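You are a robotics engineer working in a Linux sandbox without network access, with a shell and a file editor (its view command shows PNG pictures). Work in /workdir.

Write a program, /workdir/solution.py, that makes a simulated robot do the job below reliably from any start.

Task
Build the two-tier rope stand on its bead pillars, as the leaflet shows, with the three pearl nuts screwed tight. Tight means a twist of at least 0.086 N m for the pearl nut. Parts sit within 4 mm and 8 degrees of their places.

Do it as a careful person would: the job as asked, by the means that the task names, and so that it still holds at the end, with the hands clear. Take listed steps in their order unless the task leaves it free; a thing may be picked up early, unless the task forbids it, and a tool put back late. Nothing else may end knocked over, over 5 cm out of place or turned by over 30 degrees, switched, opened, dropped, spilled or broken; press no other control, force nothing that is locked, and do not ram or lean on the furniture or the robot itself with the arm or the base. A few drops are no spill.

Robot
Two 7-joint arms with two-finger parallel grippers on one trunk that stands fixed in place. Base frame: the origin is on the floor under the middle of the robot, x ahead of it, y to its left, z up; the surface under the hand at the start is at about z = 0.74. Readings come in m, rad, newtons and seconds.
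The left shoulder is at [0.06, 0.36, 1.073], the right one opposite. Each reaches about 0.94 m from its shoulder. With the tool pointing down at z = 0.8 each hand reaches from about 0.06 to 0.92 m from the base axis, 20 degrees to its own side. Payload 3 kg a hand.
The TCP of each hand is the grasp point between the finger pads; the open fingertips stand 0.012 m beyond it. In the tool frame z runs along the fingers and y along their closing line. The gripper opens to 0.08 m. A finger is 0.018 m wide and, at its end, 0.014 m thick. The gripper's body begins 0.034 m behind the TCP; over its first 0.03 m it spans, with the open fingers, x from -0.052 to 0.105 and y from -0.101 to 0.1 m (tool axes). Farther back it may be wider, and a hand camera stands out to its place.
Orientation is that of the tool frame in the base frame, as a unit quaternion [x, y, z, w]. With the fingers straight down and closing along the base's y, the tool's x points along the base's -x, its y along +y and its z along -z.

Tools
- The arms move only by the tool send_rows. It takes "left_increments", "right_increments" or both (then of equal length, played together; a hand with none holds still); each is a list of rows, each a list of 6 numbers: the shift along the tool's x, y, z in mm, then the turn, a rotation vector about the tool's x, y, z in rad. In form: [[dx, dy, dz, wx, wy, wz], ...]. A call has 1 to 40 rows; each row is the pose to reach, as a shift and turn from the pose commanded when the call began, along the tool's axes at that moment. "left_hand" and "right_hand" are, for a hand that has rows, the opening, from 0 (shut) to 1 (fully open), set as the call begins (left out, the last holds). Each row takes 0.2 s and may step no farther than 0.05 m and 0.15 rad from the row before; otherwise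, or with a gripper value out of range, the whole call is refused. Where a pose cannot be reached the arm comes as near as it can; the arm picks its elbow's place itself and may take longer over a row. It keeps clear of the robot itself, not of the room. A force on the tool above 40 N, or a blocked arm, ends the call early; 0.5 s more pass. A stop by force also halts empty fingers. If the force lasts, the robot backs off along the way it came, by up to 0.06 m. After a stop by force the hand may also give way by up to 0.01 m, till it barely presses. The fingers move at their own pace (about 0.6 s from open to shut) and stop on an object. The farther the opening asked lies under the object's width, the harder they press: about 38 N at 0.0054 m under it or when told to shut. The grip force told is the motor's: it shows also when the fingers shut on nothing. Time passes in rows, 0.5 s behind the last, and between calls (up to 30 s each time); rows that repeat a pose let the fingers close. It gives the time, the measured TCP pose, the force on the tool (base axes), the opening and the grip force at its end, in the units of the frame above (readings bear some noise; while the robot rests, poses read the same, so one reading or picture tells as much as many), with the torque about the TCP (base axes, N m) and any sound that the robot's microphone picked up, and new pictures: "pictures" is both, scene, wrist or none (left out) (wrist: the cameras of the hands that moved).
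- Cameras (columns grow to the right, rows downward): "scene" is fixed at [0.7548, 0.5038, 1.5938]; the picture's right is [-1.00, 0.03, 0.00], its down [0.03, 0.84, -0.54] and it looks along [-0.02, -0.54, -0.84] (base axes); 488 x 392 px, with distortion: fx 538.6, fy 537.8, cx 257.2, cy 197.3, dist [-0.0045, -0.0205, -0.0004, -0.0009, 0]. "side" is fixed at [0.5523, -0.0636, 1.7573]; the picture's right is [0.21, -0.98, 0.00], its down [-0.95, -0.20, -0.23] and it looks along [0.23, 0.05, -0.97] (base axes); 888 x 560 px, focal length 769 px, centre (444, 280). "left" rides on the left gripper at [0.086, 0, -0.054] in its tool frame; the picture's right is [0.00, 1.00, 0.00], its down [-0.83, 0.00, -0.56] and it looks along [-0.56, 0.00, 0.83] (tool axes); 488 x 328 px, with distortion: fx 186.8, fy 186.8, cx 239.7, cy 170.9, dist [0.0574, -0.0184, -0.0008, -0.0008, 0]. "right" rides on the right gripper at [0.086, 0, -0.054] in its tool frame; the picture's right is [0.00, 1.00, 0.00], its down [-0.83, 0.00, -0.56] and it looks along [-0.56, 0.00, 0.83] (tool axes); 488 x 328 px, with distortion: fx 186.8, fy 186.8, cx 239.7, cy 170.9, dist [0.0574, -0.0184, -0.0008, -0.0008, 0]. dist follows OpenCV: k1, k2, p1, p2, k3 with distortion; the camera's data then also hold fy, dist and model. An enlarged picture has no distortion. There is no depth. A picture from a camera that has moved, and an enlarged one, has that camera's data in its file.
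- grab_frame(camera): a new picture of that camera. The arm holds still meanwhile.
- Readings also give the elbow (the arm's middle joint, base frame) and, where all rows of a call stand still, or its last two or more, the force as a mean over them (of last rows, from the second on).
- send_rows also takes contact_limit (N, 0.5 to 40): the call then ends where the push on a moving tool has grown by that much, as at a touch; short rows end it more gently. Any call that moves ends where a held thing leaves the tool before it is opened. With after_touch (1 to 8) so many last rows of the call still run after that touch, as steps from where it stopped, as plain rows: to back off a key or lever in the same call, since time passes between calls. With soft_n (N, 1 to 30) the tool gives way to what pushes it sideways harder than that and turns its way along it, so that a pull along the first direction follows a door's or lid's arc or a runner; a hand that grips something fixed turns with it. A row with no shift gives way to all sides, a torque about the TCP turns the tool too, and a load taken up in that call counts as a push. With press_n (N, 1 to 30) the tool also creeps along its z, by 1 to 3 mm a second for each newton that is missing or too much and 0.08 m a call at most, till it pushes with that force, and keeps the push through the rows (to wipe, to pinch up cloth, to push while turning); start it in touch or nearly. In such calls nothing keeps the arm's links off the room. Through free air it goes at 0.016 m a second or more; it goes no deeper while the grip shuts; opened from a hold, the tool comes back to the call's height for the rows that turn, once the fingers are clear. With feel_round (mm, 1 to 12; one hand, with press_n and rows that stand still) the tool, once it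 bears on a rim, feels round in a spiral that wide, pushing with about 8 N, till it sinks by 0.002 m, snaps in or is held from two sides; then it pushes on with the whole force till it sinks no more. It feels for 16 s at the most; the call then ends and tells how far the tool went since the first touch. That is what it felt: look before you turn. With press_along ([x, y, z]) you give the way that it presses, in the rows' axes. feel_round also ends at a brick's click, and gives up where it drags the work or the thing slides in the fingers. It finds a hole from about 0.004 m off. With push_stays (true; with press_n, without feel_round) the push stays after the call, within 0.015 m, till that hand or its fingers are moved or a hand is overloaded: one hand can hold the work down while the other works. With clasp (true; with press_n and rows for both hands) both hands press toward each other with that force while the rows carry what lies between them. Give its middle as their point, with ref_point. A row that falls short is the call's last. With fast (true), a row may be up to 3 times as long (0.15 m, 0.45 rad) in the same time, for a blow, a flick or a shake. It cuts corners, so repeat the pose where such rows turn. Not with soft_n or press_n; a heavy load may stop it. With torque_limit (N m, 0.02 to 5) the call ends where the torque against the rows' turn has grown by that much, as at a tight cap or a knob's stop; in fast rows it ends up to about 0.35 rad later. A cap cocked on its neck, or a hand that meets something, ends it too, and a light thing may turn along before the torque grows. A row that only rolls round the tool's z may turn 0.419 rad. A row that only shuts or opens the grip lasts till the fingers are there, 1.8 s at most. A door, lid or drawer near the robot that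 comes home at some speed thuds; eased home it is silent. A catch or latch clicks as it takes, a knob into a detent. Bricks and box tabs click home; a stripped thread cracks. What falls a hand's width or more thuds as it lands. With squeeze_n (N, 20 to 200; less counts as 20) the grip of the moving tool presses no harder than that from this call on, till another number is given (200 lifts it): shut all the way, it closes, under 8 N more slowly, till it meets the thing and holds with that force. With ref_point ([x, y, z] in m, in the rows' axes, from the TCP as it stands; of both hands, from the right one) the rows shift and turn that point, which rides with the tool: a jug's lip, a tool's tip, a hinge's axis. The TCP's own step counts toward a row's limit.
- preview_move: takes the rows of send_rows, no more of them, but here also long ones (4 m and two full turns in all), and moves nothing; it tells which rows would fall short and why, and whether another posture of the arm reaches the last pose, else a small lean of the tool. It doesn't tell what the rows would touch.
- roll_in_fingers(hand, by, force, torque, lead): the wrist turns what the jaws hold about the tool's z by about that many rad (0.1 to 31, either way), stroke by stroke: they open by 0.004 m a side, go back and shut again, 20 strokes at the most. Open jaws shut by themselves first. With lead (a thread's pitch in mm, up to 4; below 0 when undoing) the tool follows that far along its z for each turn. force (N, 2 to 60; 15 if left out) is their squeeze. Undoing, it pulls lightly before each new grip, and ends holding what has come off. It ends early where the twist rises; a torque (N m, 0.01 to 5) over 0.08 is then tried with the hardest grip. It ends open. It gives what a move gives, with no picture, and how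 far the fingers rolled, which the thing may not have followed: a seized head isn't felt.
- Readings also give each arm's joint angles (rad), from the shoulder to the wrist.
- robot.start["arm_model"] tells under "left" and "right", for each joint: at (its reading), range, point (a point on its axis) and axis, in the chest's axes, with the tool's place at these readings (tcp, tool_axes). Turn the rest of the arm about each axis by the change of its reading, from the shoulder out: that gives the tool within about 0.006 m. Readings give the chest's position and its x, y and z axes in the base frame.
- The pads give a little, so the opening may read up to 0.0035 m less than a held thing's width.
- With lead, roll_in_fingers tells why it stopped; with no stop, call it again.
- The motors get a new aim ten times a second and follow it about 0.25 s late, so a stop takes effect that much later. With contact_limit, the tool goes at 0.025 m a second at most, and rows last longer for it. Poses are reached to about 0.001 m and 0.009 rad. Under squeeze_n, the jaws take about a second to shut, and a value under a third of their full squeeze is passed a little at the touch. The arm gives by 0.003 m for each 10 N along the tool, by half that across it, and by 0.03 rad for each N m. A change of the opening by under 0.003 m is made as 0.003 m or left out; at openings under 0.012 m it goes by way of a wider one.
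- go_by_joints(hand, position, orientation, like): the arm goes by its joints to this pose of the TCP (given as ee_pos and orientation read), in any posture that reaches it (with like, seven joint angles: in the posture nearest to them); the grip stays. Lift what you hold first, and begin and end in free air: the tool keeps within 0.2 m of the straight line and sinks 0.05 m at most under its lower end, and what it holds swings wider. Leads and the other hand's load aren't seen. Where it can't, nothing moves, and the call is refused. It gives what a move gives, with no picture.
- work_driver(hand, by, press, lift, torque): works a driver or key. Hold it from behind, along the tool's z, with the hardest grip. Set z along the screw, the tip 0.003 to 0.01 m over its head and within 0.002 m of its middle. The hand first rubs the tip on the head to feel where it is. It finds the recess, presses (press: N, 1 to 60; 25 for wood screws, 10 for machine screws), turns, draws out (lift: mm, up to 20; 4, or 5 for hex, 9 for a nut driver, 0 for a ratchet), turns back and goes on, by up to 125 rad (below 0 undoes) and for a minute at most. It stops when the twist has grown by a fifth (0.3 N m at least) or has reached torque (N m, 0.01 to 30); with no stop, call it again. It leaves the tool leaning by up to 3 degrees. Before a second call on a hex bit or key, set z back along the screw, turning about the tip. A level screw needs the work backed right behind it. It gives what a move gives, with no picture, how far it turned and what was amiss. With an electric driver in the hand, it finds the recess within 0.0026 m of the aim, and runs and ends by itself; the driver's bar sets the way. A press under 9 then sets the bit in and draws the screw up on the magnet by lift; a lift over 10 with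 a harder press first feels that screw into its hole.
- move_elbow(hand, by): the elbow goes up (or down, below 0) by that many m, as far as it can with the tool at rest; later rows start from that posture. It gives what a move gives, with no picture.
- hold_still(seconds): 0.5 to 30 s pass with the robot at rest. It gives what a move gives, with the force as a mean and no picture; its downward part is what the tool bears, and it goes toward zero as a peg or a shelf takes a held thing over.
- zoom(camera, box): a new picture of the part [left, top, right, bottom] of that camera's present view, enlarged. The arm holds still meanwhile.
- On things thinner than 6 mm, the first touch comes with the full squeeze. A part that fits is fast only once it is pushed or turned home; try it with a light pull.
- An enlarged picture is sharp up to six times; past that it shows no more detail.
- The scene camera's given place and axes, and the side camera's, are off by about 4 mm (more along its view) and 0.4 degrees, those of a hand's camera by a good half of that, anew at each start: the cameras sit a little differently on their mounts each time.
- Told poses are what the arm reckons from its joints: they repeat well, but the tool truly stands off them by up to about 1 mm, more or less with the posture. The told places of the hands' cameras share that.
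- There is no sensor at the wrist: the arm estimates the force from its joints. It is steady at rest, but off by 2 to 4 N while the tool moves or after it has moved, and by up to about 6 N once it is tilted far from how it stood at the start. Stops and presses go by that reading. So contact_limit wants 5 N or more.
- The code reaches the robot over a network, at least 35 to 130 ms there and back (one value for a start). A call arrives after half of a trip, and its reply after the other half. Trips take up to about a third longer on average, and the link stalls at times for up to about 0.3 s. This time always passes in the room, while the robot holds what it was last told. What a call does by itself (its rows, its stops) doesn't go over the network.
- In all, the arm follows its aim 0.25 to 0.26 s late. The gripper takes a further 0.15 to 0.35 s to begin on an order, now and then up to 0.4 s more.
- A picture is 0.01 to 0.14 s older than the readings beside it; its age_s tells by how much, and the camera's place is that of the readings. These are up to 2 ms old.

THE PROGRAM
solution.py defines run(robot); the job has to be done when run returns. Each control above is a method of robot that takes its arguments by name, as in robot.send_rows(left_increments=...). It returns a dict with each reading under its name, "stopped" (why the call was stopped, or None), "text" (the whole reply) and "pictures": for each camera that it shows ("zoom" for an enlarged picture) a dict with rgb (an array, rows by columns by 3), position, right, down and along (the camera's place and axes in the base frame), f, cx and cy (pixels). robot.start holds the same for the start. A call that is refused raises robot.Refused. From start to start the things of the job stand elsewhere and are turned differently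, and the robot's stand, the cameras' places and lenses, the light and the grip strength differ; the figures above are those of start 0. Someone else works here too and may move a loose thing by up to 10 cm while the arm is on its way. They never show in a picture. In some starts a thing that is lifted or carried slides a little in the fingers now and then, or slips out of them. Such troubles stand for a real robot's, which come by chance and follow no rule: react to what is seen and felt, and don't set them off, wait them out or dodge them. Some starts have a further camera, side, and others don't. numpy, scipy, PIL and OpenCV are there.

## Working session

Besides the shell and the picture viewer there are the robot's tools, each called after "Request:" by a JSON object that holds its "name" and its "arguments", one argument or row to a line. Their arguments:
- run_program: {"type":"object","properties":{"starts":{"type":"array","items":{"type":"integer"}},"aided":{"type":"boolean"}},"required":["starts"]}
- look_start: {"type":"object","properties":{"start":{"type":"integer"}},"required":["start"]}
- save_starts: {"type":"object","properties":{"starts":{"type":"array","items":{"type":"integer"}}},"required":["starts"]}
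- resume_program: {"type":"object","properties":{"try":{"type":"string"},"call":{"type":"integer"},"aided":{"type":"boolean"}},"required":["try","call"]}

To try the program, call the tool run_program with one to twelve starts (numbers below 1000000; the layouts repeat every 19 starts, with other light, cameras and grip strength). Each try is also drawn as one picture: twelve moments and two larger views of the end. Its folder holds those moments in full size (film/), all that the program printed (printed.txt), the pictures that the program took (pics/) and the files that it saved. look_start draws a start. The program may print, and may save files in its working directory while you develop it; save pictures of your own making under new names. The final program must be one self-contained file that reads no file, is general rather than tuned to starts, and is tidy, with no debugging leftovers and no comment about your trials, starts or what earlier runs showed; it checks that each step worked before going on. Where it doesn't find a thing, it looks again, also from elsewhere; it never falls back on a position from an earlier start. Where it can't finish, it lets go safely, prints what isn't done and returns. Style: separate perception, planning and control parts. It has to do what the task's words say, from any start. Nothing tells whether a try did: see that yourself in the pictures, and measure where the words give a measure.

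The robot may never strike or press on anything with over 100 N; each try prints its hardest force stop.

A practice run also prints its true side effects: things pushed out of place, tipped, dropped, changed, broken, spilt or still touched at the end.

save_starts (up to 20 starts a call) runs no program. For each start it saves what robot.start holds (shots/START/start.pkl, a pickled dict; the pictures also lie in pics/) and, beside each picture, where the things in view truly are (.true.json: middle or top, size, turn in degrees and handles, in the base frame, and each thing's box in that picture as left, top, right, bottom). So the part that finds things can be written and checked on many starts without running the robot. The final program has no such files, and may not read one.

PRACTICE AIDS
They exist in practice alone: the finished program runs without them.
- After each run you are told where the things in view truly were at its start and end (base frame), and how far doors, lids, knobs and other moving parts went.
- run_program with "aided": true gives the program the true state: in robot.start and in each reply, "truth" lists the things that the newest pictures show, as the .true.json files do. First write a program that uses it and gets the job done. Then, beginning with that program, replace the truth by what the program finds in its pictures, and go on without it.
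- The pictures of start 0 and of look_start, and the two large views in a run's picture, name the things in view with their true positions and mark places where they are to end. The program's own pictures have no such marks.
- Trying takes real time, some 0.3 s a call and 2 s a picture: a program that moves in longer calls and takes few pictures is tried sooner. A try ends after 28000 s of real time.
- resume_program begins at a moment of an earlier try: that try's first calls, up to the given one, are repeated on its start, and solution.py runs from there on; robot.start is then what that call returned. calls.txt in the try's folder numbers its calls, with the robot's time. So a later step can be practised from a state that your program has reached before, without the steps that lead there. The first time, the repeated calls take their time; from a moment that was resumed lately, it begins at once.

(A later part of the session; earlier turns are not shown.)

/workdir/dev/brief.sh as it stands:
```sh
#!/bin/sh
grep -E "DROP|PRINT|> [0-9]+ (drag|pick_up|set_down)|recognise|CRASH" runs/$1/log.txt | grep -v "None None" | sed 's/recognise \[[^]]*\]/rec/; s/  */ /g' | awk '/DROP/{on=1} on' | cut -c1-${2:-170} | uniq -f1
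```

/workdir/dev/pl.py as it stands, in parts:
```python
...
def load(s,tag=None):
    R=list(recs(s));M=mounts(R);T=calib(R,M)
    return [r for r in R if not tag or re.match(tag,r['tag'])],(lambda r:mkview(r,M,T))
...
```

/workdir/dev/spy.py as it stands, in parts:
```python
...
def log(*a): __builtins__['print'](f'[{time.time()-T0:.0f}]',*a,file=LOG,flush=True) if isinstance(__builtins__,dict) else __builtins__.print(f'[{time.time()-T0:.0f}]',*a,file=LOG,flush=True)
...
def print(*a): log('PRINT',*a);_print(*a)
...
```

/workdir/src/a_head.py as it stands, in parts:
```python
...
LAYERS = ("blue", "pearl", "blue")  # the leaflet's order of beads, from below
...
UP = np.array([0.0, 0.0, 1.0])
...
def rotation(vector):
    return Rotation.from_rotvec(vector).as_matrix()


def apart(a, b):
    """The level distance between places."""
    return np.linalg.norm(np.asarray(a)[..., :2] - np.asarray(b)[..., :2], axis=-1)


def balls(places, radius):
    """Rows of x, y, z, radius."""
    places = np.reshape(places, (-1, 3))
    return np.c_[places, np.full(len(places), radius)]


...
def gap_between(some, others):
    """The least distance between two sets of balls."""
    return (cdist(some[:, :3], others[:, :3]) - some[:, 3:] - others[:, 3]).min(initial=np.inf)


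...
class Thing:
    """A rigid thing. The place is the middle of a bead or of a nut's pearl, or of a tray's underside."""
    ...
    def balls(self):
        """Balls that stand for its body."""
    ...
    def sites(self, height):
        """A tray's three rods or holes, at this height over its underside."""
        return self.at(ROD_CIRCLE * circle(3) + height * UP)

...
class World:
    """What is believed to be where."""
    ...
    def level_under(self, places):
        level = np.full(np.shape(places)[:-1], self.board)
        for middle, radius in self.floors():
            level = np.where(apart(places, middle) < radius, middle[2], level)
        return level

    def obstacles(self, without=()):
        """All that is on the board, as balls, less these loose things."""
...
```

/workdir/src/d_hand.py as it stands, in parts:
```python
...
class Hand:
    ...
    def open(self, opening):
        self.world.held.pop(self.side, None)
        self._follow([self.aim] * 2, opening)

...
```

Request:
{"name": "run_program", "arguments": {
  "starts": [167,168,169,170,171,172,173,174],
  "aided": true
}}

```text
start 167: the program ran to its end; ended at 1136 s after 778 calls; force stops 0; side effects: none; picture: runs/033_start167/film.png
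truly, at the start (base frame, m): large rope tray middle [0.8, -0.05, 0.801], turned -90.0 degrees; small rope tray middle [0.82, -0.265, 0.76], turned -90.0 degrees; pillar bead middle [0.865, 0.11, 0.762], turned -90.0 degrees; pillar bead middle [0.795, 0.18, 0.762], turned -90.0 degrees; pillar bead middle [0.725, 0.25, 0.762], turned -90.0 degrees; pillar pearl middle [0.795, 0.11, 0.762], turned -90.0 degrees; pillar pearl middle [0.725, 0.18, 0.762], turned -90.0 degrees; pillar pearl middle [0.865, 0.25, 0.762], turned -90.0 degrees; pillar bead middle [0.725, 0.11, 0.762], turned -90.0 degrees; pillar bead middle [0.865, 0.18, 0.762], turned -90.0 degrees; pillar bead middle [0.795, 0.25, 0.762], turned -90.0 degrees; pearl nut middle [0.685, -0.2, 0.767], turned -90.0 degrees; pearl nut middle [0.685, -0.275, 0.767], turned -90.0 degrees; pearl nut middle [0.685, -0.35, 0.767], turned -90.0 degrees; brown work board middle [0.755, -0.05, 0.744], turned -90.0 degrees
truly, at the end (base frame, m): large rope tray middle [0.798, -0.049, 0.801], turned -89.0 degrees; small rope tray middle [0.799, -0.049, 0.848], turned 31.0 degrees; pillar bead middle [0.842, -0.048, 0.824], turned -90.0 degrees; pillar bead middle [0.777, -0.088, 0.824], turned -90.0 degrees; pillar bead middle [0.776, -0.088, 0.772], turned -88.0 degrees; pillar pearl middle [0.776, -0.012, 0.798], turned -120.0 degrees; pillar pearl middle [0.777, -0.088, 0.798], turned -90.0 degrees; pillar pearl middle [0.842, -0.049, 0.798], turned -90.0 degrees; pillar bead middle [0.775, -0.012, 0.772], turned -89.0 degrees; pillar bead middle [0.775, -0.011, 0.824], turned -88.0 degrees; pillar bead middle [0.842, -0.048, 0.772], turned -87.0 degrees; pearl nut middle [0.777, -0.088, 0.867], turned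 -120.0 degrees; pearl nut middle [0.842, -0.048, 0.867], turned -118.0 degrees; pearl nut middle [0.776, -0.012, 0.867], turned -108.0 degrees
Setback: the pearl bead slipped out of the fingers.
Setback: the pearl bead is not where it was.
Setback: the pearl bead is not where it was.
Setback: the pearl bead is not where it was.
Setback: the pearl bead is not where it was.
Setback: the pearl bead is not where it was.
Setback: the pearl bead is not where it was.
Setback: the pearl bead is not where it was.
Setback: the pearl bead is not where it was.
Setback: the finger did not get onto the pearl bead.
Setback: the pearl bead slipped out of the fingers.
Setback: the small tray slipped out of the fingers.
Setback: the nut slipped out of the fingers.
Setback: the nut slipped out of the fingers.
The stand is built; its nuts took 0.00, 0.00, 0.00 N m.

start 168: the program ran to its end; ended at 541 s after 430 calls; force stops 0; side effects: none; picture: runs/033_start168/film.png
truly, at the start (base frame, m): large rope tray middle [0.8, -0.063, 0.801], turned -91.0 degrees; small rope tray middle [0.818, -0.278, 0.76], turned -91.0 degrees; pillar bead middle [0.867, 0.097, 0.762], turned -91.0 degrees; pillar bead middle [0.798, 0.167, 0.762], turned -91.0 degrees; pillar bead middle [0.728, 0.238, 0.762], turned -91.0 degrees; pillar pearl middle [0.797, 0.097, 0.762], turned -91.0 degrees; pillar pearl middle [0.728, 0.168, 0.762], turned -91.0 degrees; pillar pearl middle [0.868, 0.237, 0.762], turned -91.0 degrees; pillar bead middle [0.727, 0.098, 0.762], turned -91.0 degrees; pillar bead middle [0.868, 0.167, 0.762], turned -91.0 degrees; pillar bead middle [0.798, 0.237, 0.762], turned -91.0 degrees; pearl nut middle [0.684, -0.211, 0.767], turned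 -91.0 degrees; pearl nut middle [0.683, -0.286, 0.767], turned -91.0 degrees; pearl nut middle [0.682, -0.361, 0.767], turned -91.0 degrees; brown work board middle [0.755, -0.062, 0.744], turned -91.0 degrees
truly, at the end (base frame, m): large rope tray middle [0.799, -0.063, 0.801], turned -92.0 degrees; small rope tray middle [0.8, -0.063, 0.848], turned -92.0 degrees; pillar bead middle [0.843, -0.065, 0.824], turned -92.0 degrees; pillar bead middle [0.776, -0.101, 0.824], turned -88.0 degrees; pillar bead middle [0.776, -0.1, 0.772], turned -91.0 degrees; pillar pearl middle [0.779, -0.025, 0.798], turned -91.0 degrees; pillar pearl middle [0.776, -0.101, 0.798], turned -116.0 degrees; pillar pearl middle [0.843, -0.065, 0.798], turned -62.0 degrees; pillar bead middle [0.842, -0.064, 0.772], turned -95.0 degrees; pillar bead middle [0.779, -0.025, 0.824], turned -85.0 degrees; pillar bead middle [0.778, -0.024, 0.772], turned -132.0 degrees; pearl nut middle [0.776, -0.1, 0.867], turned -120.0 degrees; pearl nut middle [0.843, -0.064, 0.867], turned -121.0 degrees; pearl nut middle [0.778, -0.024, 0.867], turned -121.0 degrees
Setback: the blue bead slipped out of the fingers.
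Setback: the blue bead slipped out of the fingers.
Setback: the pearl bead slipped out of the fingers.
Setback: the small tray slipped out of the fingers.
The stand is built; its nuts took 0.00, 0.00, 0.00 N m.

start 169: the program ran to its end; ended at 928 s after 665 calls; force stops 0; side effects: tt nut on the floor; picture: runs/033_start169/film.png
truly, at the start (base frame, m): large rope tray middle [0.789, -0.055, 0.801], turned -90.0 degrees; small rope tray middle [0.808, -0.27, 0.76], turned -90.0 degrees; pillar bead middle [0.855, 0.105, 0.762], turned -90.0 degrees; pillar bead middle [0.785, 0.175, 0.762], turned -90.0 degrees; pillar bead middle [0.716, 0.246, 0.762], turned -90.0 degrees; pillar pearl middle [0.785, 0.105, 0.762], turned -90.0 degrees; pillar pearl middle [0.715, 0.176, 0.762], turned -90.0 degrees; pillar pearl middle [0.856, 0.245, 0.762], turned -90.0 degrees; pillar bead middle [0.715, 0.106, 0.762], turned -90.0 degrees; pillar bead middle [0.855, 0.175, 0.762], turned -90.0 degrees; pillar bead middle [0.786, 0.245, 0.762], turned -90.0 degrees; pearl nut middle [0.673, -0.204, 0.767], turned -90.0 degrees; pearl nut middle [0.673, -0.279, 0.767], turned -90.0 degrees; pearl nut middle [0.672, -0.354, 0.767], turned -90.0 degrees; brown work board middle [0.744, -0.055, 0.744], turned -90.0 degrees
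truly, at the end (base frame, m): large rope tray middle [0.691, -0.03, 0.801], turned -89.0 degrees; small rope tray middle [0.691, -0.031, 0.848], turned -89.0 degrees; pillar bead middle [0.735, -0.03, 0.824], turned -90.0 degrees; pillar bead middle [0.67, -0.069, 0.824], turned -90.0 degrees; pillar bead middle [0.669, -0.069, 0.772], turned -89.0 degrees; pillar pearl middle [0.668, 0.008, 0.798], turned -87.0 degrees; pillar pearl middle [0.669, -0.068, 0.798], turned -91.0 degrees; pillar pearl middle [0.734, -0.029, 0.798], turned -89.0 degrees; pillar bead middle [0.668, 0.007, 0.772], turned -88.0 degrees; pillar bead middle [0.668, 0.008, 0.824], turned -90.0 degrees; pillar bead middle [0.734, -0.03, 0.772], turned -90.0 degrees; pearl nut middle [0.735, -0.029, 0.867], turned -119.0 degrees; pearl nut middle [0.668, 0.007, 0.867], turned -88.0 degrees; pearl nut middle [0.65, -0.283, 0.018], turned -120.0 degrees
Setback: the blue bead is not where it was.
Setback: the pearl bead slipped out of the fingers.
Setback: the blue bead slipped out of the fingers.
Setback: the small tray slipped out of the fingers.
Setback: the nut slipped out of the fingers.
Setback: the nut slipped out of the fingers.
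Setback: the nut slipped out of the fingers.
Setback: no nut is to be seen.
Setback: no nut is to be seen.
Setback: no nut is to be seen.
Setback: no nut is to be seen.
Setback: no nut is to be seen.
Not done: 1 nut(s) not screwed tight.

start 170: the program ran to its end; ended at 560 s after 454 calls; force stops 0; side effects: none; picture: runs/033_start170/film.png
truly, at the start (base frame, m): large rope tray middle [0.795, -0.054, 0.801], turned -90.0 degrees; small rope tray middle [0.813, -0.269, 0.76], turned -90.0 degrees; pillar bead middle [0.861, 0.105, 0.762], turned -90.0 degrees; pillar bead middle [0.791, 0.176, 0.762], turned -90.0 degrees; pillar bead middle [0.722, 0.246, 0.762], turned -90.0 degrees; pillar pearl middle [0.791, 0.106, 0.762], turned -90.0 degrees; pillar pearl middle [0.721, 0.176, 0.762], turned -90.0 degrees; pillar pearl middle [0.862, 0.245, 0.762], turned -90.0 degrees; pillar bead middle [0.721, 0.106, 0.762], turned -90.0 degrees; pillar bead middle [0.861, 0.175, 0.762], turned -90.0 degrees; pillar bead middle [0.792, 0.246, 0.762], turned -90.0 degrees; pearl nut middle [0.679, -0.204, 0.767], turned -90.0 degrees; pearl nut middle [0.678, -0.279, 0.767], turned -90.0 degrees; pearl nut middle [0.678, -0.354, 0.767], turned -90.0 degrees; brown work board middle [0.75, -0.054, 0.744], turned -90.0 degrees
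truly, at the end (base frame, m): large rope tray middle [0.794, -0.055, 0.801], turned -91.0 degrees; small rope tray middle [0.795, -0.055, 0.848], turned -91.0 degrees; pillar bead middle [0.838, -0.057, 0.824], turned -90.0 degrees; pillar bead middle [0.771, -0.093, 0.824], turned -90.0 degrees; pillar bead middle [0.771, -0.092, 0.772], turned -89.0 degrees; pillar pearl middle [0.773, -0.017, 0.798], turned -91.0 degrees; pillar pearl middle [0.771, -0.092, 0.798], turned -89.0 degrees; pillar pearl middle [0.837, -0.056, 0.798], turned -90.0 degrees; pillar bead middle [0.772, -0.017, 0.772], turned -91.0 degrees; pillar bead middle [0.773, -0.017, 0.824], turned -82.0 degrees; pillar bead middle [0.838, -0.056, 0.772], turned -90.0 degrees; pearl nut middle [0.773, -0.016, 0.867], turned -108.0 degrees; pearl nut middle [0.771, -0.092, 0.867], turned 134.0 degrees; pearl nut middle [0.838, -0.056, 0.867], turned -133.0 degrees
Setback: the small tray slipped out of the fingers.
Setback: the nut slipped out of the fingers.
Setback: the nut slipped out of the fingers.
Setback: the stand is not where it was.
The stand is built; its nuts took 0.00, 0.00, 0.00 N m.

start 171: the program ran to its end; ended at 602 s after 457 calls; force stops 0; side effects: none; picture: runs/033_start171/film.png
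truly, at the start (base frame, m): large rope tray middle [0.8, -0.05, 0.801], turned -90.0 degrees; small rope tray middle [0.82, -0.265, 0.76], turned -90.0 degrees; pillar bead middle [0.865, 0.11, 0.762], turned -90.0 degrees; pillar bead middle [0.795, 0.18, 0.762], turned -90.0 degrees; pillar bead middle [0.725, 0.25, 0.762], turned -90.0 degrees; pillar pearl middle [0.795, 0.11, 0.762], turned -90.0 degrees; pillar pearl middle [0.725, 0.18, 0.762], turned -90.0 degrees; pillar pearl middle [0.865, 0.25, 0.762], turned -90.0 degrees; pillar bead middle [0.725, 0.11, 0.762], turned -90.0 degrees; pillar bead middle [0.865, 0.18, 0.762], turned -90.0 degrees; pillar bead middle [0.795, 0.25, 0.762], turned -90.0 degrees; pearl nut middle [0.685, -0.2, 0.767], turned -90.0 degrees; pearl nut middle [0.685, -0.275, 0.767], turned -90.0 degrees; pearl nut middle [0.685, -0.35, 0.767], turned -90.0 degrees; brown work board middle [0.755, -0.05, 0.744], turned -90.0 degrees
truly, at the end (base frame, m): large rope tray middle [0.8, -0.05, 0.801], turned -90.0 degrees; small rope tray middle [0.801, -0.05, 0.848], turned -90.0 degrees; pillar bead middle [0.778, -0.013, 0.824], turned -95.0 degrees; pillar bead middle [0.843, -0.051, 0.824], turned 148.0 degrees; pillar bead middle [0.778, -0.088, 0.772], turned -90.0 degrees; pillar pearl middle [0.778, -0.013, 0.798], turned -92.0 degrees; pillar pearl middle [0.777, -0.088, 0.798], turned -94.0 degrees; pillar pearl middle [0.843, -0.051, 0.798], turned -91.0 degrees; pillar bead middle [0.778, -0.012, 0.772], turned -90.0 degrees; pillar bead middle [0.777, -0.088, 0.824], turned -92.0 degrees; pillar bead middle [0.843, -0.051, 0.772], turned -89.0 degrees; pearl nut middle [0.844, -0.05, 0.867], turned -110.0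 degrees; pearl nut middle [0.777, -0.088, 0.867], turned -129.0 degrees; pearl nut middle [0.778, -0.012, 0.867], turned -119.0 degrees
Setback: the blue bead slipped out of the fingers.
Setback: the blue bead slipped out of the fingers.
Setback: the nut slipped out of the fingers.
The stand is built; its nuts took 0.00, 0.00, 0.00 N m.

start 172: the program ran to its end; ended at 491 s after 426 calls; force stops 0; side effects: none; picture: runs/033_start172/film.png
truly, at the start (base frame, m): large rope tray middle [0.8, -0.05, 0.801], turned -90.0 degrees; small rope tray middle [0.82, -0.265, 0.76], turned -90.0 degrees; pillar bead middle [0.865, 0.11, 0.762], turned -90.0 degrees; pillar bead middle [0.795, 0.18, 0.762], turned -90.0 degrees; pillar bead middle [0.725, 0.25, 0.762], turned -90.0 degrees; pillar pearl middle [0.795, 0.11, 0.762], turned -90.0 degrees; pillar pearl middle [0.725, 0.18, 0.762], turned -90.0 degrees; pillar pearl middle [0.865, 0.25, 0.762], turned -90.0 degrees; pillar bead middle [0.725, 0.11, 0.762], turned -90.0 degrees; pillar bead middle [0.865, 0.18, 0.762], turned -90.0 degrees; pillar bead middle [0.795, 0.25, 0.762], turned -90.0 degrees; pearl nut middle [0.685, -0.2, 0.767], turned -90.0 degrees; pearl nut middle [0.685, -0.275, 0.767], turned -90.0 degrees; pearl nut middle [0.685, -0.35, 0.767], turned -90.0 degrees; brown work board middle [0.755, -0.05, 0.744], turned -90.0 degrees
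truly, at the end (base frame, m): large rope tray middle [0.694, -0.025, 0.801], turned -91.0 degrees; small rope tray middle [0.694, -0.025, 0.848], turned -91.0 degrees; pillar bead middle [0.738, -0.025, 0.824], turned -88.0 degrees; pillar bead middle [0.672, -0.063, 0.824], turned -89.0 degrees; pillar bead middle [0.671, -0.063, 0.772], turned -89.0 degrees; pillar pearl middle [0.674, 0.014, 0.798], turned 9.0 degrees; pillar pearl middle [0.673, -0.063, 0.798], turned -93.0 degrees; pillar pearl middle [0.739, -0.026, 0.798], turned -86.0 degrees; pillar bead middle [0.673, 0.013, 0.772], turned -89.0 degrees; pillar bead middle [0.673, 0.014, 0.824], turned -79.0 degrees; pillar bead middle [0.738, -0.025, 0.772], turned -88.0 degrees; pearl nut middle [0.673, 0.013, 0.867], turned -118.0 degrees; pearl nut middle [0.738, -0.026, 0.867], turned -119.0 degrees; pearl nut middle [0.672, -0.063, 0.867], turned -108.0 degrees; brown work board middle [0.755, -0.05, 0.744], turned -90.0 degrees
Setback: the nut slipped out of the fingers.
Setback: the nut slipped out of the fingers.
Setback: the nut slipped out of the fingers.
Setback: no clear way for the right hand.
Setback: no clear way for the right hand.
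Setback: no clear way for the right hand.
Setback: no clear way for the right hand.
Setback: no clear way for the right hand.
Setback: no clear way for the right hand.
Setback: no clear way for the right hand.
Setback: no clear way for the right hand.
Setback: no clear way for the right hand.
Setback: no clear way for the right hand.
Setback: no clear way for the right hand.
Setback: no clear way for the right hand.
Setback: no clear way for the right hand.
Setback: no clear way for the right hand.
Setback: no clear way for the right hand.
Setback: no clear way for the right hand.
Setback: no clear way for the right hand.
Setback: no clear way for the right hand.
Setback: no clear way for the right hand.
Setback: no clear way for the right hand.
Setback: no clear way for the right hand.
Setback: no clear way for the right hand.
Setback: no clear way for the right hand.
Setback: no clear way for the right hand.
Setback: no clear way for the right hand.
Setback: no clear way for the right hand.
The stand is built; its nuts took 0.00, 0.00, 0.00 N m.

start 173: the program ran to its end; ended at 708 s after 551 calls; force stops 0; side effects: none; picture: runs/033_start173/film.png
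truly, at the start (base frame, m): large rope tray middle [0.804, -0.062, 0.801], turned -90.0 degrees; small rope tray middle [0.824, -0.277, 0.76], turned -90.0 degrees; pillar bead middle [0.868, 0.098, 0.762], turned -90.0 degrees; pillar bead middle [0.798, 0.168, 0.762], turned -90.0 degrees; pillar bead middle [0.727, 0.237, 0.762], turned -90.0 degrees; pillar pearl middle [0.798, 0.098, 0.762], turned -90.0 degrees; pillar pearl middle [0.728, 0.167, 0.762], turned -90.0 degrees; pillar pearl middle [0.867, 0.238, 0.762], turned -90.0 degrees; pillar bead middle [0.728, 0.097, 0.762], turned -90.0 degrees; pillar bead middle [0.868, 0.168, 0.762], turned -90.0 degrees; pillar bead middle [0.797, 0.238, 0.762], turned -90.0 degrees; pearl nut middle [0.689, -0.213, 0.767], turned -90.0 degrees; pearl nut middle [0.689, -0.288, 0.767], turned -90.0 degrees; pearl nut middle [0.69, -0.363, 0.767], turned -90.0 degrees; brown work board middle [0.759, -0.063, 0.744], turned -90.0 degrees
truly, at the end (base frame, m): large rope tray middle [0.804, -0.063, 0.801], turned -90.0 degrees; small rope tray middle [0.805, -0.063, 0.848], turned -90.0 degrees; pillar bead middle [0.848, -0.065, 0.824], turned -92.0 degrees; pillar bead middle [0.782, -0.101, 0.824], turned -91.0 degrees; pillar bead middle [0.782, -0.102, 0.772], turned -87.0 degrees; pillar pearl middle [0.848, -0.065, 0.798], turned -142.0 degrees; pillar pearl middle [0.782, -0.102, 0.798], turned -90.0 degrees; pillar pearl middle [0.782, -0.026, 0.798], turned -89.0 degrees; pillar bead middle [0.847, -0.064, 0.772], turned -98.0 degrees; pillar bead middle [0.781, -0.026, 0.824], turned -90.0 degrees; pillar bead middle [0.782, -0.025, 0.772], turned 67.0 degrees; pearl nut middle [0.848, -0.064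, 0.867], turned -120.0 degrees; pearl nut middle [0.782, -0.101, 0.867], turned 51.0 degrees; pearl nut middle [0.782, -0.025, 0.867], turned -119.0 degrees
Setback: the blue bead slipped out of the fingers.
Setback: the pearl bead is not where it was.
Setback: the pearl bead slipped out of the fingers.
Setback: the blue bead slipped out of the fingers.
Setback: the small tray slipped out of the fingers.
Setback: the nut slipped out of the fingers.
Setback: the nut slipped out of the fingers.
The stand is built; its nuts took 0.00, 0.00, 0.00 N m.

start 174: the program ran to its end; ended at 511 s after 415 calls; force stops 0; side effects: none; picture: runs/033_start174/film.png
truly, at the start (base frame, m): large rope tray middle [0.8, -0.05, 0.801], turned -90.0 degrees; small rope tray middle [0.82, -0.265, 0.76], turned -90.0 degrees; pillar bead middle [0.865, 0.11, 0.762], turned -90.0 degrees; pillar bead middle [0.795, 0.18, 0.762], turned -90.0 degrees; pillar bead middle [0.725, 0.25, 0.762], turned -90.0 degrees; pillar pearl middle [0.795, 0.11, 0.762], turned -90.0 degrees; pillar pearl middle [0.725, 0.18, 0.762], turned -90.0 degrees; pillar pearl middle [0.865, 0.25, 0.762], turned -90.0 degrees; pillar bead middle [0.725, 0.11, 0.762], turned -90.0 degrees; pillar bead middle [0.865, 0.18, 0.762], turned -90.0 degrees; pillar bead middle [0.795, 0.25, 0.762], turned -90.0 degrees; pearl nut middle [0.685, -0.2, 0.767], turned -90.0 degrees; pearl nut middle [0.685, -0.275, 0.767], turned -90.0 degrees; pearl nut middle [0.685, -0.35, 0.767], turned -90.0 degrees; brown work board middle [0.755, -0.05, 0.744], turned -90.0 degrees
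truly, at the end (base frame, m): large rope tray middle [0.799, -0.051, 0.801], turned -91.0 degrees; small rope tray middle [0.8, -0.051, 0.848], turned -91.0 degrees; pillar bead middle [0.843, -0.052, 0.824], turned -91.0 degrees; pillar bead middle [0.842, -0.051, 0.772], turned -89.0 degrees; pillar bead middle [0.776, -0.089, 0.772], turned -91.0 degrees; pillar pearl middle [0.777, -0.013, 0.798], turned -71.0 degrees; pillar pearl middle [0.776, -0.089, 0.798], turned -91.0 degrees; pillar pearl middle [0.843, -0.052, 0.798], turned -61.0 degrees; pillar bead middle [0.777, -0.013, 0.772], turned -91.0 degrees; pillar bead middle [0.777, -0.013, 0.824], turned -102.0 degrees; pillar bead middle [0.776, -0.089, 0.824], turned -91.0 degrees; pearl nut middle [0.776, -0.089, 0.867], turned -136.0 degrees; pearl nut middle [0.843, -0.052, 0.867], turned -120.0 degrees; pearl nut middle [0.777, -0.013, 0.867], turned -120.0 degrees
Setback: the blue bead slipped out of the fingers.
Setback: the pearl bead slipped out of the fingers.
Setback: the nut slipped out of the fingers.
The stand is built; its nuts took 0.00, 0.00, 0.00 N m.
```

```bash
cd /workdir && grep -n "no clear way" runs/033_start172/log.txt | head -2; n=$(grep -n "no clear way" runs/033_start172/log.txt | head -1 | cut -d: -f1); sed -n "$((n-45)),$((n+12))p" runs/033_start172/log.txt | cut -c1-230
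```

```text
348:[803] PRINT Setback: no clear way for the right hand.
354:[808] PRINT Setback: no clear way for the right hand.
[670]     ~ 329 fit_part nut [ 0.7389 -0.0257  0.8724] tilt 0 share 0.75 ERR [-0.1  0.3  0.4] tilt 0/0
[670] > 329 put_on 2
[673] > 329 pick_up right nut [ 0.7097 -0.1323  0.7727] tilt 0 [ 0.71   -0.1355  0.7795 95.     25.      0.    ]
[680]    330 394.0 r [0.7118, -0.1565, 0.8243] w 0.0311 0.1 f [0.6, -1.1, 0.7] tz -0.13 q [-0.3, 0.8, 0.6, 1.7, -0.0, 0.7, -1.5] {'right_hand': 0.4} 
[682]     ~ 333 fit_part nut [ 0.71   -0.1311  0.7719] tilt 0 share 0.72 ERR [-0.   0.9 -0.1] tilt 0/0
[684]     ~ 334 recognise [0.7913 0.0261 0.7637] None None
[685]    335 397.1 r [0.7111, -0.1494, 0.8107] w 0.0311 0.0 f [-0.2, -0.4, 1.0] tz -0.12 q [-0.3, 0.9, 0.6, 1.7, -0.0, 0.7, -1.5] {} 
[686]    336 399.0 r [0.7098, -0.134, 0.7787] w 0.0311 0.3 f [-0.3, -0.5, 0.9] tz -0.21 q [-0.2, 0.9, 0.6, 1.7, -0.0, 0.6, -1.5] {'contact_limit': 6.0} 
[694]    337 400.4 r [0.71, -0.134, 0.7787] w 0.0245 24.5 f [-0.6, 0.1, 0.8] tz -0.25 q [-0.2, 0.9, 0.6, 1.7, -0.0, 0.6, -1.5] {'squeeze_n': 25.0, 'right_hand': 0.0} 
[699]    338 401.4 r [0.7096, -0.1347, 0.8041] w 0.0245 24.9 f [0.6, -0.6, 0.0] tz -0.19 q [-0.3, 0.9, 0.6, 1.7, -0.0, 0.6, -1.5] {} 
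[700]    339 402.5 r [0.7095, -0.1351, 0.8527] w 0.0245 24.4 f [0.1, -0.8, -1.1] tz -0.1 q [-0.3, 0.8, 0.6, 1.7, -0.0, 0.7, -1.5] {} 
[703]    340 404.1 r [0.6861, -0.0887, 0.901] w 0.0542 0.1 f [0.4, -1.6, -0.9] tz -0.04 q [-0.3, 0.7, 0.7, 1.8, 0.0, 0.7, -1.4] {'right_hand': 0.681} heard: thud
[706] DROP 12 nut [3, 3, 3] [([12.0, -105.0, 17.0], 0)]
[708]    344 409.1 r [0.6854, -0.0879, 0.9005] w 0.0 1.1 f [0.0, -1.4, 0.0] tz -0.03 q [-0.3, 0.7, 0.7, 1.8, 0.0, 0.7, -1.4] {'right_hand': 0.0} 
[708] PRINT Setback: the nut slipped out of the fingers.
[708] > 344 get_clear
[709]    345 410.5 r [0.6854, -0.0879, 0.9005] w 0.0241 0.0 f [-0.1, -1.5, 0.0] tz -0.04 q [-0.3, 0.7, 0.7, 1.8, 0.0, 0.7, -1.4] {'right_hand': 0.3} 
[710]    346 411.6 r [0.6852, -0.0883, 0.9347] w 0.0241 0.0 f [0.4, -0.7, -0.9] tz -0.08 q [-0.3, 0.6, 0.7, 1.8, 0.0, 0.8, -1.4] {} 
[710] > 346 survey
[712]     ~ 348 fit_rim small [ 0.6941 -0.0261  0.8366] tilt 0 share 0.75 ERR [ 0.1 -1.  -0.1] tilt 0/0 dyaw 1.0
[712]     ~ 348 fit_stand large [ 0.6947 -0.0254  0.7483] tilt 0 share 0.57 ERR [-0.3 -0.4 -0.7] tilt 0/0 dyaw -0.1
[713]     ~ 349 fit_part nut [ 0.673  -0.0627  0.8717] tilt 0 share 0.06 ERR [-66.  -36.7  -0.3] tilt 0/0
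[716]    350 417.4 r [0.7198, -0.1693, 0.9506] w 0.0798 0.0 f [0.6, -1.0, 0.7] tz -0.06 q [0.2, 0.5, 0.1, 1.6, -0.1, 1.0, 0.3] {'right_hand': 1.0} 
[718]     ~ 353 fit_part nut [ 0.6748 -0.0622  0.8732] tilt 0 share 0.07 ERR [-64.2 -36.2   1.2] tilt 0/0
[720]     ~ 354 recognise [ 0.7117 -0.1298  0.7637] nut [ 0.7079 -0.1304  0.7717] tilt 0 ERR [-0.1 -0.4 -0.3] tilt 0/0
[720] > 354 put_on 2
[723] > 354 pick_up right nut [ 0.7079 -0.1304  0.7717] tilt 0 [  0.7082  -0.1336   0.7785 -85.     -25.       0.    ]
[728]    355 425.8 r [0.7095, -0.1548, 0.8243] w 0.0318 0.0 f [0.8, 0.0, 0.8] tz -0.03 q [0.1, 0.7, 0.1, 1.7, 0.5, 0.7, 1.3] {'right_hand': 0.4} 
[730]     ~ 358 fit_part nut [ 0.7083 -0.1306  0.7722] tilt 0 share 0.83 ERR [ 0.3 -0.6  0.2] tilt 0/0
[732]    359 428.9 r [0.7102, -0.1485, 0.8111] w 0.0318 0.0 f [0.7, 0.0, 0.0] tz -0.1 q [0.1, 0.8, 0.1, 1.7, 0.5, 0.7, 1.3] {} 
[734]    360 430.9 r [0.7088, -0.1339, 0.779] w 0.0318 0.1 f [1.6, -0.2, 1.4] tz 0.05 q [0.2, 0.8, 0.1, 1.6, 0.6, 0.7, 1.3] {'contact_limit': 6.0} 
[743]    361 432.3 r [0.7087, -0.134, 0.7791] w 0.0241 24.7 f [1.8, 0.0, 1.4] tz 0.06 q [0.2, 0.8, 0.1, 1.6, 0.6, 0.7, 1.3] {'squeeze_n': 25.0, 'right_hand': 0.0} 
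[748]    362 433.2 r [0.7085, -0.1337, 0.8038] w 0.0241 24.6 f [-0.4, -1.0, -0.6] tz -0.14 q [0.2, 0.8, 0.1, 1.7, 0.6, 0.7, 1.3] {} 
[751]    363 435.5 r [0.6736, -0.0656, 0.9011] w 0.0241 24.7 f [-0.2, -1.3, -0.3] tz -0.08 q [0.2, 0.6, 0.1, 1.7, 0.5, 0.9, 1.4] {} 
[754]     ~ 366 fit_part nut [ 0.6728 -0.0626  0.8946] tilt 0 share 0.85 ERR [-0.2 -0.6  0.6] tilt 0/0
[754]     ~ 366 fit_part nut [ 0.6728 -0.0626  0.8947] tilt 16 share 0.84 ERR [ 0.1 -1.9  0.8] tilt 16/0
[755]     ~ 367 fit_stand large [ 0.6943 -0.0251  0.7498] tilt 0 share 0.61 ERR [-0.7 -0.1  0.8] tilt 0/0 dyaw 0.2
[755]     ~ 367 fit_stand large [ 0.6941 -0.0236  0.7474] tilt 0 share 0.47 ERR [-0.9  1.4 -1.6] tilt 0/0 dyaw -1.1
[756]    368 438.1 r [0.6725, -0.0655, 0.8881] w 0.0241 24.3 f [0.1, -0.3, 3.3] tz -0.16 q [0.2, 0.6, 0.1, 1.7, 0.5, 0.8, 1.3] {} 
[761]    369 439.2 r [0.6726, -0.0662, 0.879] w 0.0241 24.3 f [-1.4, -1.8, 6.7] tz -0.09 q [0.2, 0.6, 0.1, 1.7, 0.5, 0.8, 1.3] {'contact_limit': 6.0} 
[783]    370 440.8 r [0.6711, -0.0659, 0.879] w 0.0241 25.0 f [-1.0, -2.3, 6.7] tz 0.05 q [0.3, 0.6, 0.1, 1.9, 0.6, 0.5, 1.7] {} 
[799]    371 442.8 r [0.6711, -0.0659, 0.879] w 0.0403 0.0 f [0.6, -1.3, 1.2] tz 0.03 q [0.3, 0.6, 0.1, 1.9, 0.6, 0.5, 1.7] {'right_hand': 0.5} 
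[800]    372 443.7 r [0.6713, -0.0659, 0.8979] w 0.0403 0.0 f [-0.6, -2.9, 1.0] tz -0.16 q [0.3, 0.5, 0.1, 1.9, 0.6, 0.6, 1.7] {} 
[802]     ~ 375 fit_part nut [ 0.672  -0.0629  0.8722] tilt 0 share 0.9 ERR [-0.   0.1  0.2] tilt 0/0
[802] > 375 slide_stand large [ 0.8005 -0.0508  0.7496] tilt 0
[803] PRINT Setback: no clear way for the right hand.
[803] > 375 get_clear
[804]    376 446.4 r [0.6714, -0.066, 0.8978] w 0.0522 0.1 f [-0.6, -2.9, 0.7] tz -0.15 q [0.3, 0.5, 0.1, 1.9, 0.6, 0.6, 1.7] {'right_hand': 0.654} 
[806]    377 449.0 r [0.5989, -0.1005, 0.9344] w 0.0522 0.1 f [0.6, -0.3, 1.5] tz -0.01 q [0.3, 0.3, 0.1, 2.2, 0.7, 0.5, 1.7] {} 
[806] > 377 survey
[808] > 379 slide_stand large [ 0.8005 -0.0508  0.7496] tilt 0
[808] PRINT Setback: no clear way for the right hand.
[808] > 379 get_clear
[808] > 379 survey
[810] > 381 slide_stand large [ 0.8005 -0.0508  0.7496] tilt 0
[810] PRINT Setback: no clear way for the right hand.
[810] > 381 get_clear
[810] > 381 survey
```

```bash
cd /workdir && sh dev/brief.sh 033_start169 | tail -50; echo ======; sh dev/brief.sh 033_start167 | head -70
```

```text
[256] DROP 4 pearl [1, 1, 2] [([63.0, 115.0, 13.0], 0)]
[257] PRINT Setback: the pearl bead slipped out of the fingers.
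[264] ~ 159 rec pearl [0.7546 0.084 0.7621] tilt 0 ERR [-0.4 -0. 0.1] tilt 0/0
[264] > 159 pick_up left pearl [0.7546 0.084 0.7621] tilt 0 [ 0.7546 0.084 0.7671 -90. -0. 0. ]
[294] > 179 pick_up left pearl [0.8554 0.2442 0.7623] tilt 0 [ 0.8544 0.2444 0.7673 -10. 12. -0. ]
[330] > 199 pick_up left blue [0.7854 0.1748 0.7618] tilt 0 [ 0.7854 0.1748 0.7668 -10. -0. 0. ]
[363] > 219 pick_up left blue [0.8549 0.1743 0.7623] tilt 0 [ 0.8539 0.1744 0.7673 -10. 12. -0. ]
[395] > 239 pick_up left blue [0.8546 0.1042 0.7622] tilt 0 [ 0.853 0.1042 0.7672 -180. -18. 0. ]
[422] DROP 8 blue [2, 3, 3] [([165.0, 135.0, 13.0], 0)]
[424] PRINT Setback: the blue bead slipped out of the fingers.
[430] ~ 260 rec blue [0.8573 0.1044 0.763 ] tilt 0 ERR [0.3 0.4 1. ] tilt 0/0
[431] ~ 261 rec nut [ 0.6704 -0.2065 0.7684] tilt 0 ERR [-2.6 -2.5 -3.6] tilt 0/0
[431] > 261 pick_up left blue [0.8573 0.1044 0.763 ] tilt 0 [ 0.855 0.1052 0.7681 -20. 25. 0. ]
[468] > 282 pick_up right small [ 0.8086 -0.2707 0.7489] tilt 0 [ 0.808 -0.3457 0.7699 -0. -0. 0. ]
[494] DROP 9 small [3, 3, 3] [([118.0, -240.0, 11.0], 0)]
[495] PRINT Setback: the small tray slipped out of the fingers.
[502] > 302 pick_up right small [ 0.8101 -0.2708 0.749 ] tilt 0 [ 0.7917 -0.1981 0.77 14. -0. 0. ]
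[537] > 324 pick_up right nut [ 0.673 -0.3555 0.7707] tilt 0 [ 0.673 -0.3555 0.7757 0. -0. 0. ]
[544] ~ 329 rec nut [ 0.6742 -0.2033 0.7718] tilt 0 ERR [ 1.2 0.7 -0.2] tilt 0/0
[562] DROP 10 nut [3, 3, 3] [([-23.0, -109.0, 18.0], 0)]
[563] PRINT Setback: the nut slipped out of the fingers.
[571] ~ 347 rec nut [ 0.6702 -0.1407 0.7702] tilt 0 ERR [ 1.2 -0.7 -1.8] tilt 0/0
[574] > 347 pick_up right nut [ 0.6736 -0.2804 0.7701] tilt 0 [ 0.6736 -0.2804 0.7751 10. -0. 0. ]
[654] > 368 pick_up right nut [ 0.6742 -0.2033 0.7718] tilt 0 [ 0.6742 -0.2033 0.7768 40. -0. 0. ]
[686] DROP 11 nut [3, 3, 3] [([-17.0, -172.0, 18.0], 0)]
[687] PRINT Setback: the nut slipped out of the fingers.
[693] ~ 388 rec nut [ 0.6759 -0.2033 0.7707] tilt 0 ERR [ 0.9 -0.3 -1.3] tilt 0/0
[696] > 388 pick_up right nut [ 0.6759 -0.2033 0.7707] tilt 0 [ 0.6759 -0.2033 0.7757 -50. -0. 0. ]
[778] > 409 pick_up right nut [ 0.6702 -0.1407 0.7702] tilt 0 [ 0.6691 -0.1437 0.7769 70. 25. 0. ]
[806] DROP 12 nut [3, 3, 3] [([-41.0, -252.0, -731.0], 0)]
[808] PRINT Setback: the nut slipped out of the fingers.
[889] PRINT Setback: no nut is to be seen.
[1224] PRINT Not done: 1 nut(s) not screwed tight.
======
[229] DROP 4 pearl [1, 1, 2] [([32.0, 81.0, 51.0], 0)]
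[231] PRINT Setback: the pearl bead slipped out of the fingers.
[249] ~ 153 rec pearl [0.7356 0.0533 0.7921] tilt 5 ERR [ 4.6 -4.7 -7.9] tilt 5/0
[261] ~ 160 rec pearl [0.7521 0.1047 0.7628] tilt 87 ERR [ 21.1 46.7 -37.2] tilt 87/0
[261] > 160 pick_up left pearl [0.8657 0.2485 0.7617] tilt 0 [ 0.8647 0.2487 0.7668 -10. 12. -0. ]
[299] > 181 pick_up left pearl [0.7521 0.1047 0.7628] tilt 87 [ 0.7506 0.1066 0.768 -52. 25. -0. ]
[306] PRINT Setback: the pearl bead is not where it was.
[323] ~ 197 rec pearl [0.7331 0.0554 0.7962] tilt 74 ERR [ 2.1 -2.6 -3.8] tilt 74/0
[334] ~ 203 rec pearl [0.7513 0.1045 0.7632] tilt 86 ERR [ 20.3 46.5 -36.8] tilt 86/0
[335] > 203 pick_up left pearl [0.7513 0.1045 0.7632] tilt 86 [ 0.7498 0.1064 0.7683 -51. 25. 0. ]
[347] PRINT Setback: the pearl bead is not where it was.
[371] ~ 225 rec blue [0.865 0.109 0.7622] tilt 0 ERR [ 0. -1. 0.2] tilt 0/0
[408] ~ 245 rec pearl [0.7311 0.0572 0.8004] tilt 0 ERR [ 0.1 -0.8 0.4] tilt 0/0
[421] ~ 251 rec pearl [0.7332 0.0724 0.7799] tilt 75 ERR [ 2.2 14.4 -20.1] tilt 75/0
[444] ~ 263 rec pearl [0.775 0.0492 0.7639] tilt 56 ERR [ 44. -8.8 -36.1] tilt 56/0
[450] > 263 pick_up left pearl [0.775 0.0492 0.7639] tilt 56 [ 0.775 0.0492 0.7714 43. -0. 0. ]
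[463] ~ 268 rec nut [ 0.8432 -0.0676 0.7444] tilt 87 ERR [162.8 130.3 -22.9] tilt 87/0
[463] PRINT Setback: the pearl bead is not where it was.
[474] ~ 274 rec nut [0.7384 0.0819 0.7457] tilt 88 ERR [ 51.1 277.4 -21.4] tilt 88/0
[504] ~ 287 rec pearl [0.7517 0.103 0.764 ] tilt 86 ERR [ 20.7 45. -36. ] tilt 86/0
[508] > 288 pick_up left pearl [0.7517 0.103 0.764 ] tilt 86 [ 0.7501 0.1048 0.7691 -50. 25. -0. ]
[520] PRINT Setback: the pearl bead is not where it was.
[537] ~ 305 rec pearl [0.732 0.0564 0.7988] tilt 0 ERR [ 1. -1.6 -1.2] tilt 0/0
[585] ~ 330 rec pearl [0.7312 0.0572 0.8007] tilt 0 ERR [ 0.2 -0.8 0.7] tilt 0/0
[587] ~ 331 rec nut [ 0.6832 -0.2041 0.7691] tilt 0 ERR [-1.8 -4.1 -2.9] tilt 0/0
[599] ~ 337 rec pearl [0.7317 0.0817 0.7685] tilt 86 ERR [ 0.7 23.7 -31.5] tilt 86/0
[610] > 337 pick_up left pearl [0.7317 0.0817 0.7685] tilt 86 [ 0.7317 0.0817 0.776 -114. -0. 0. ]
[627] PRINT Setback: the pearl bead is not where it was.
[642] ~ 352 rec pearl [0.732 0.0563 0.7987] tilt 0 ERR [ 1. -1.7 -1.3] tilt 0/0
[671] ~ 366 rec pearl [0.715 0.0995 0.7682] tilt 82 ERR [-16. 41.5 -31.8] tilt 82/0
[702] > 366 pick_up left pearl [0.715 0.0995 0.7682] tilt 82 [ 0.7121 0.1002 0.7751 47. 12. -20. ]
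[733] PRINT Setback: the pearl bead is not where it was.
[750] ~ 384 rec pearl [0.732 0.0561 0.7983] tilt 0 ERR [ 1. -1.9 -1.7] tilt 0/0
[801] ~ 409 rec pearl [0.7311 0.0573 0.8006] tilt 0 ERR [ 0.1 -0.7 0.6] tilt 0/0
[814] ~ 415 rec pearl [0.7318 0.0808 0.7696] tilt 87 ERR [ 0.8 22.8 -30.4] tilt 87/0
[823] > 415 pick_up left pearl [0.7318 0.0808 0.7696] tilt 87 [ 0.7318 0.0808 0.7771 82. -0. 0. ]
[838] PRINT Setback: the pearl bead is not where it was.
[857] ~ 431 rec pearl [0.732 0.0568 0.7987] tilt 0 ERR [ 1. -1.2 -1.3] tilt 0/0
[881] ~ 443 rec pearl [0.7164 0.0954 0.7704] tilt 87 ERR [-14.6 37.4 -29.6] tilt 87/0
[895] > 443 pick_up left pearl [0.7164 0.0954 0.7704] tilt 87 [ 0.7164 0.0954 0.7779 -76. -0. 0. ]
[922] PRINT Setback: the pearl bead is not where it was.
[932] ~ 457 rec pearl [0.7338 0.0431 0.7808] tilt 55 ERR [ 2.8 -14.9 -19.2] tilt 55/0
[943] > 457 drag pearl [0.7338 0.0431 0.7808] tilt 55
[1016] PRINT Setback: the finger did not get onto the pearl bead.
[1038] ~ 469 rec pearl [0.7228 0.0335 0.7751] tilt 71 ERR [-0.2 -0.5 1.1] tilt 71/109
[1045] > 469 pick_up left pearl [0.7228 0.0335 0.7751] tilt 71 [ 0.7228 0.0335 0.7826 -110. -0. 0. ]
[1063] > 477 set_down left
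[1090] ~ 488 rec pearl [0.7273 0.2554 0.7618] tilt 0 ERR [ 0.3 0.4 -0.2] tilt 0/180
[1090] > 488 pick_up left pearl [0.7273 0.2554 0.7618] tilt 0 [ 0.7273 0.2554 0.7668 -10. -0. 0. ]
[1118] DROP 5 pearl [2, 1, 2] [([2.0, 150.0, 13.0], 180)]
[1119] PRINT Setback: the pearl bead slipped out of the fingers.
[1125] ~ 509 rec pearl [0.7011 0.1258 0.7617] tilt 0 ERR [ 0.1 -1.2 -0.3] tilt 0/180
[1125] > 509 pick_up left pearl [0.7011 0.1258 0.7617] tilt 0 [ 0.7011 0.1258 0.7667 -40. -0. 0. ]
[1159] > 529 pick_up left blue [0.7952 0.1788 0.762 ] tilt 0 [ 0.7952 0.1788 0.767 -10. -0. 0. ]
[1190] > 549 pick_up left blue [0.8651 0.1785 0.7622] tilt 0 [ 0.8635 0.1779 0.7673 -160. -18. 0. ]
[1222] > 569 pick_up left blue [0.865 0.109 0.7622] tilt 0 [ 0.8628 0.1098 0.7673 -20. 25. 0. ]
[1254] > 589 pick_up right small [ 0.8202 -0.2658 0.7477] tilt 0 [ 0.82 -0.3408 0.7687 -0. -0. 0. ]
[1283] DROP 9 small [3, 3, 3] [([68.0, -135.0, 33.0], 16)]
[1284] PRINT Setback: the small tray slipped out of the fingers.
[1292] > 611 pick_up right small [ 0.7646 -0.1551 0.7699] tilt 16 [ 0.8064 -0.0966 0.8019 -31. 5. 7. ]
[1316] > 621 set_down right
[1334] > 630 pick_up right small [ 0.8258 -0.2698 0.7487] tilt 0 [ 0.8213 -0.1949 0.7697 3. -0. 0. ]
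[1371] > 652 pick_up right nut [ 0.6851 -0.3513 0.7701] tilt 0 [ 0.6851 -0.3513 0.7751 -0. -0. 0. ]
[1397] DROP 10 nut [3, 3, 3] [([-21.0, -20.0, 111.0], 0)]
[1398] PRINT Setback: the nut slipped out of the fingers.
[1417] ~ 680 rec nut [ 0.6788 -0.0426 0.8644] tilt 0 ERR [ 0.8 1.4 -0.6] tilt 0/0
[1418] > 680 pick_up right nut [ 0.6788 -0.0426 0.8644] tilt 0 [ 0.6788 -0.0426 0.8719 25. -0. 0. ]
[1472] > 701 pick_up right nut [ 0.6853 -0.2761 0.7696] tilt 0 [ 0.6853 -0.2761 0.7746 10. -0. 0. ]
[1543] > 722 pick_up right nut [ 0.6832 -0.2041 0.7691] tilt 0 [ 0.6832 -0.2041 0.7741 30. -0. 0. ]
[1564] DROP 12 nut [3, 3, 3] [([-15.0, -178.0, 18.0], 0)]
```

```bash
cd /workdir && cat > dev/t14.py <<'E'
import sys,pickle,glob,re
exec(open('src/a_head.py').read())
KIND={'pillar bead':'blue','pillar pearl':'pearl','pearl nut':'nut','large rope tray':'large','small rope tray':'small'}
for d in sorted(glob.glob('runs/02[5-7]_*')+glob.glob('runs/03[1-3]_*')):
    want={}
    for m in re.finditer(r'~ (\d+) recognise \[([^\]]*)\] (\w+) \[([^\]]*)\] tilt (\d+) ERR \[([^\]]*)\]',open(d+'/log.txt').read()):
        want[int(m[1])]=(np.array(m[2].split(),float),m[3],np.array(m[4].split(),float),int(m[5]),np.linalg.norm(np.array(m[6].split(),float)))
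    with open(d+'/rec.pkl','rb') as f:
        while True:
            try: r=pickle.load(f)
            except EOFError: break
            if r['n'] not in want or not r['truth']: continue
            spot,k,p,tilt,e=want[r['n']]
            T=[t for t in r['truth'] if t['name'] in KIND];L=[t for t in T if KIND[t['name']]=='large']
            if not L: continue
            true=Thing('large',np.array(L[0]['centre'])-0.052*UP,rotation(np.radians(L[0]['yaw']+90)*UP));W=World(0.749,true,False)
            for t in T:
                kk=KIND[t['name']];c=np.array(t['centre']);dd=apart(c,true.sites(0))
                if kk in LAYERS and dd.min()<0.004 and c[2]<0.83: W.beads_on[dd.argmin()]=max(W.beads_on[dd.argmin()],int(round((c[2]-0.772)/0.026))+1)
                elif kk=='small' and apart(c,true.place)<0.005 and c[2]<0.851: W.top_on=True
            part=Thing(k,p,rotation([np.radians(tilt),0,0]))
            up=part.ground-W.level_under(spot)
            if up>0.007: print(d[5:],r['n'],k,'tilt',tilt,'up %.0f'%(1000*up),'r %.0f'%(1000*apart(p,true.place)),'gap %.1f'%(1000*gap_between(balls(p,0.0159 if k!='nut' else 0.013),W.obstacles())),'err %.0f'%e)
E
python3 dev/t14.py
```

```text
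025_start123 375 blue tilt 87 up 34 r 88 gap -4.6 err 3
025_start123 391 blue tilt 0 up 38 r 87 gap -1.9 err 1
025_start127 725 blue tilt 89 up 7 r 38 gap -10.7 err 21
025_start130 222 nut tilt 82 up 14 r 54 gap -4.2 err 222
025_start130 223 nut tilt 128 up 8 r 50 gap -12.6 err 197
026_start133 493 nut tilt 60 up 14 r 54 gap -5.3 err 228
026_start142 791 blue tilt 89 up 8 r 41 gap -9.8 err 21
026_start142 795 blue tilt 89 up 7 r 40 gap -10.2 err 21
027_start150 412 nut tilt 0 up 28 r 88 gap 10.2 err 0
027_start150 433 nut tilt 0 up 27 r 88 gap 9.8 err 1
027_start150 496 nut tilt 0 up 27 r 88 gap 9.8 err 1
027_start150 556 nut tilt 0 up 27 r 89 gap 9.7 err 1
027_start150 598 nut tilt 0 up 28 r 89 gap 10.1 err 0
027_start150 659 nut tilt 0 up 27 r 89 gap 9.5 err 1
027_start150 698 nut tilt 0 up 28 r 88 gap 10.0 err 1
027_start150 714 nut tilt 0 up 27 r 89 gap 9.8 err 1
031_start153 315 nut tilt 0 up 32 r 285 gap 180.8 err 459
031_start153 387 pearl tilt 82 up 11 r 26 gap -10.1 err 22
032_start161 185 nut tilt 0 up 32 r 286 gap 181.9 err 462
033_start167 153 pearl tilt 5 up 18 r 85 gap -9.4 err 10
033_start167 197 pearl tilt 74 up 22 r 85 gap -5.7 err 5
033_start167 245 pearl tilt 0 up 28 r 86 gap -2.0 err 1
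033_start167 251 pearl tilt 75 up 16 r 101 gap -6.2 err 25
033_start167 305 pearl tilt 0 up 27 r 86 gap -3.5 err 2
033_start167 330 pearl tilt 0 up 29 r 86 gap -1.7 err 1
033_start167 352 pearl tilt 0 up 27 r 86 gap -3.6 err 2
033_start167 384 pearl tilt 0 up 26 r 86 gap -3.9 err 3
033_start167 409 pearl tilt 0 up 29 r 86 gap -1.8 err 1
033_start167 431 pearl tilt 0 up 27 r 86 gap -3.7 err 2
```

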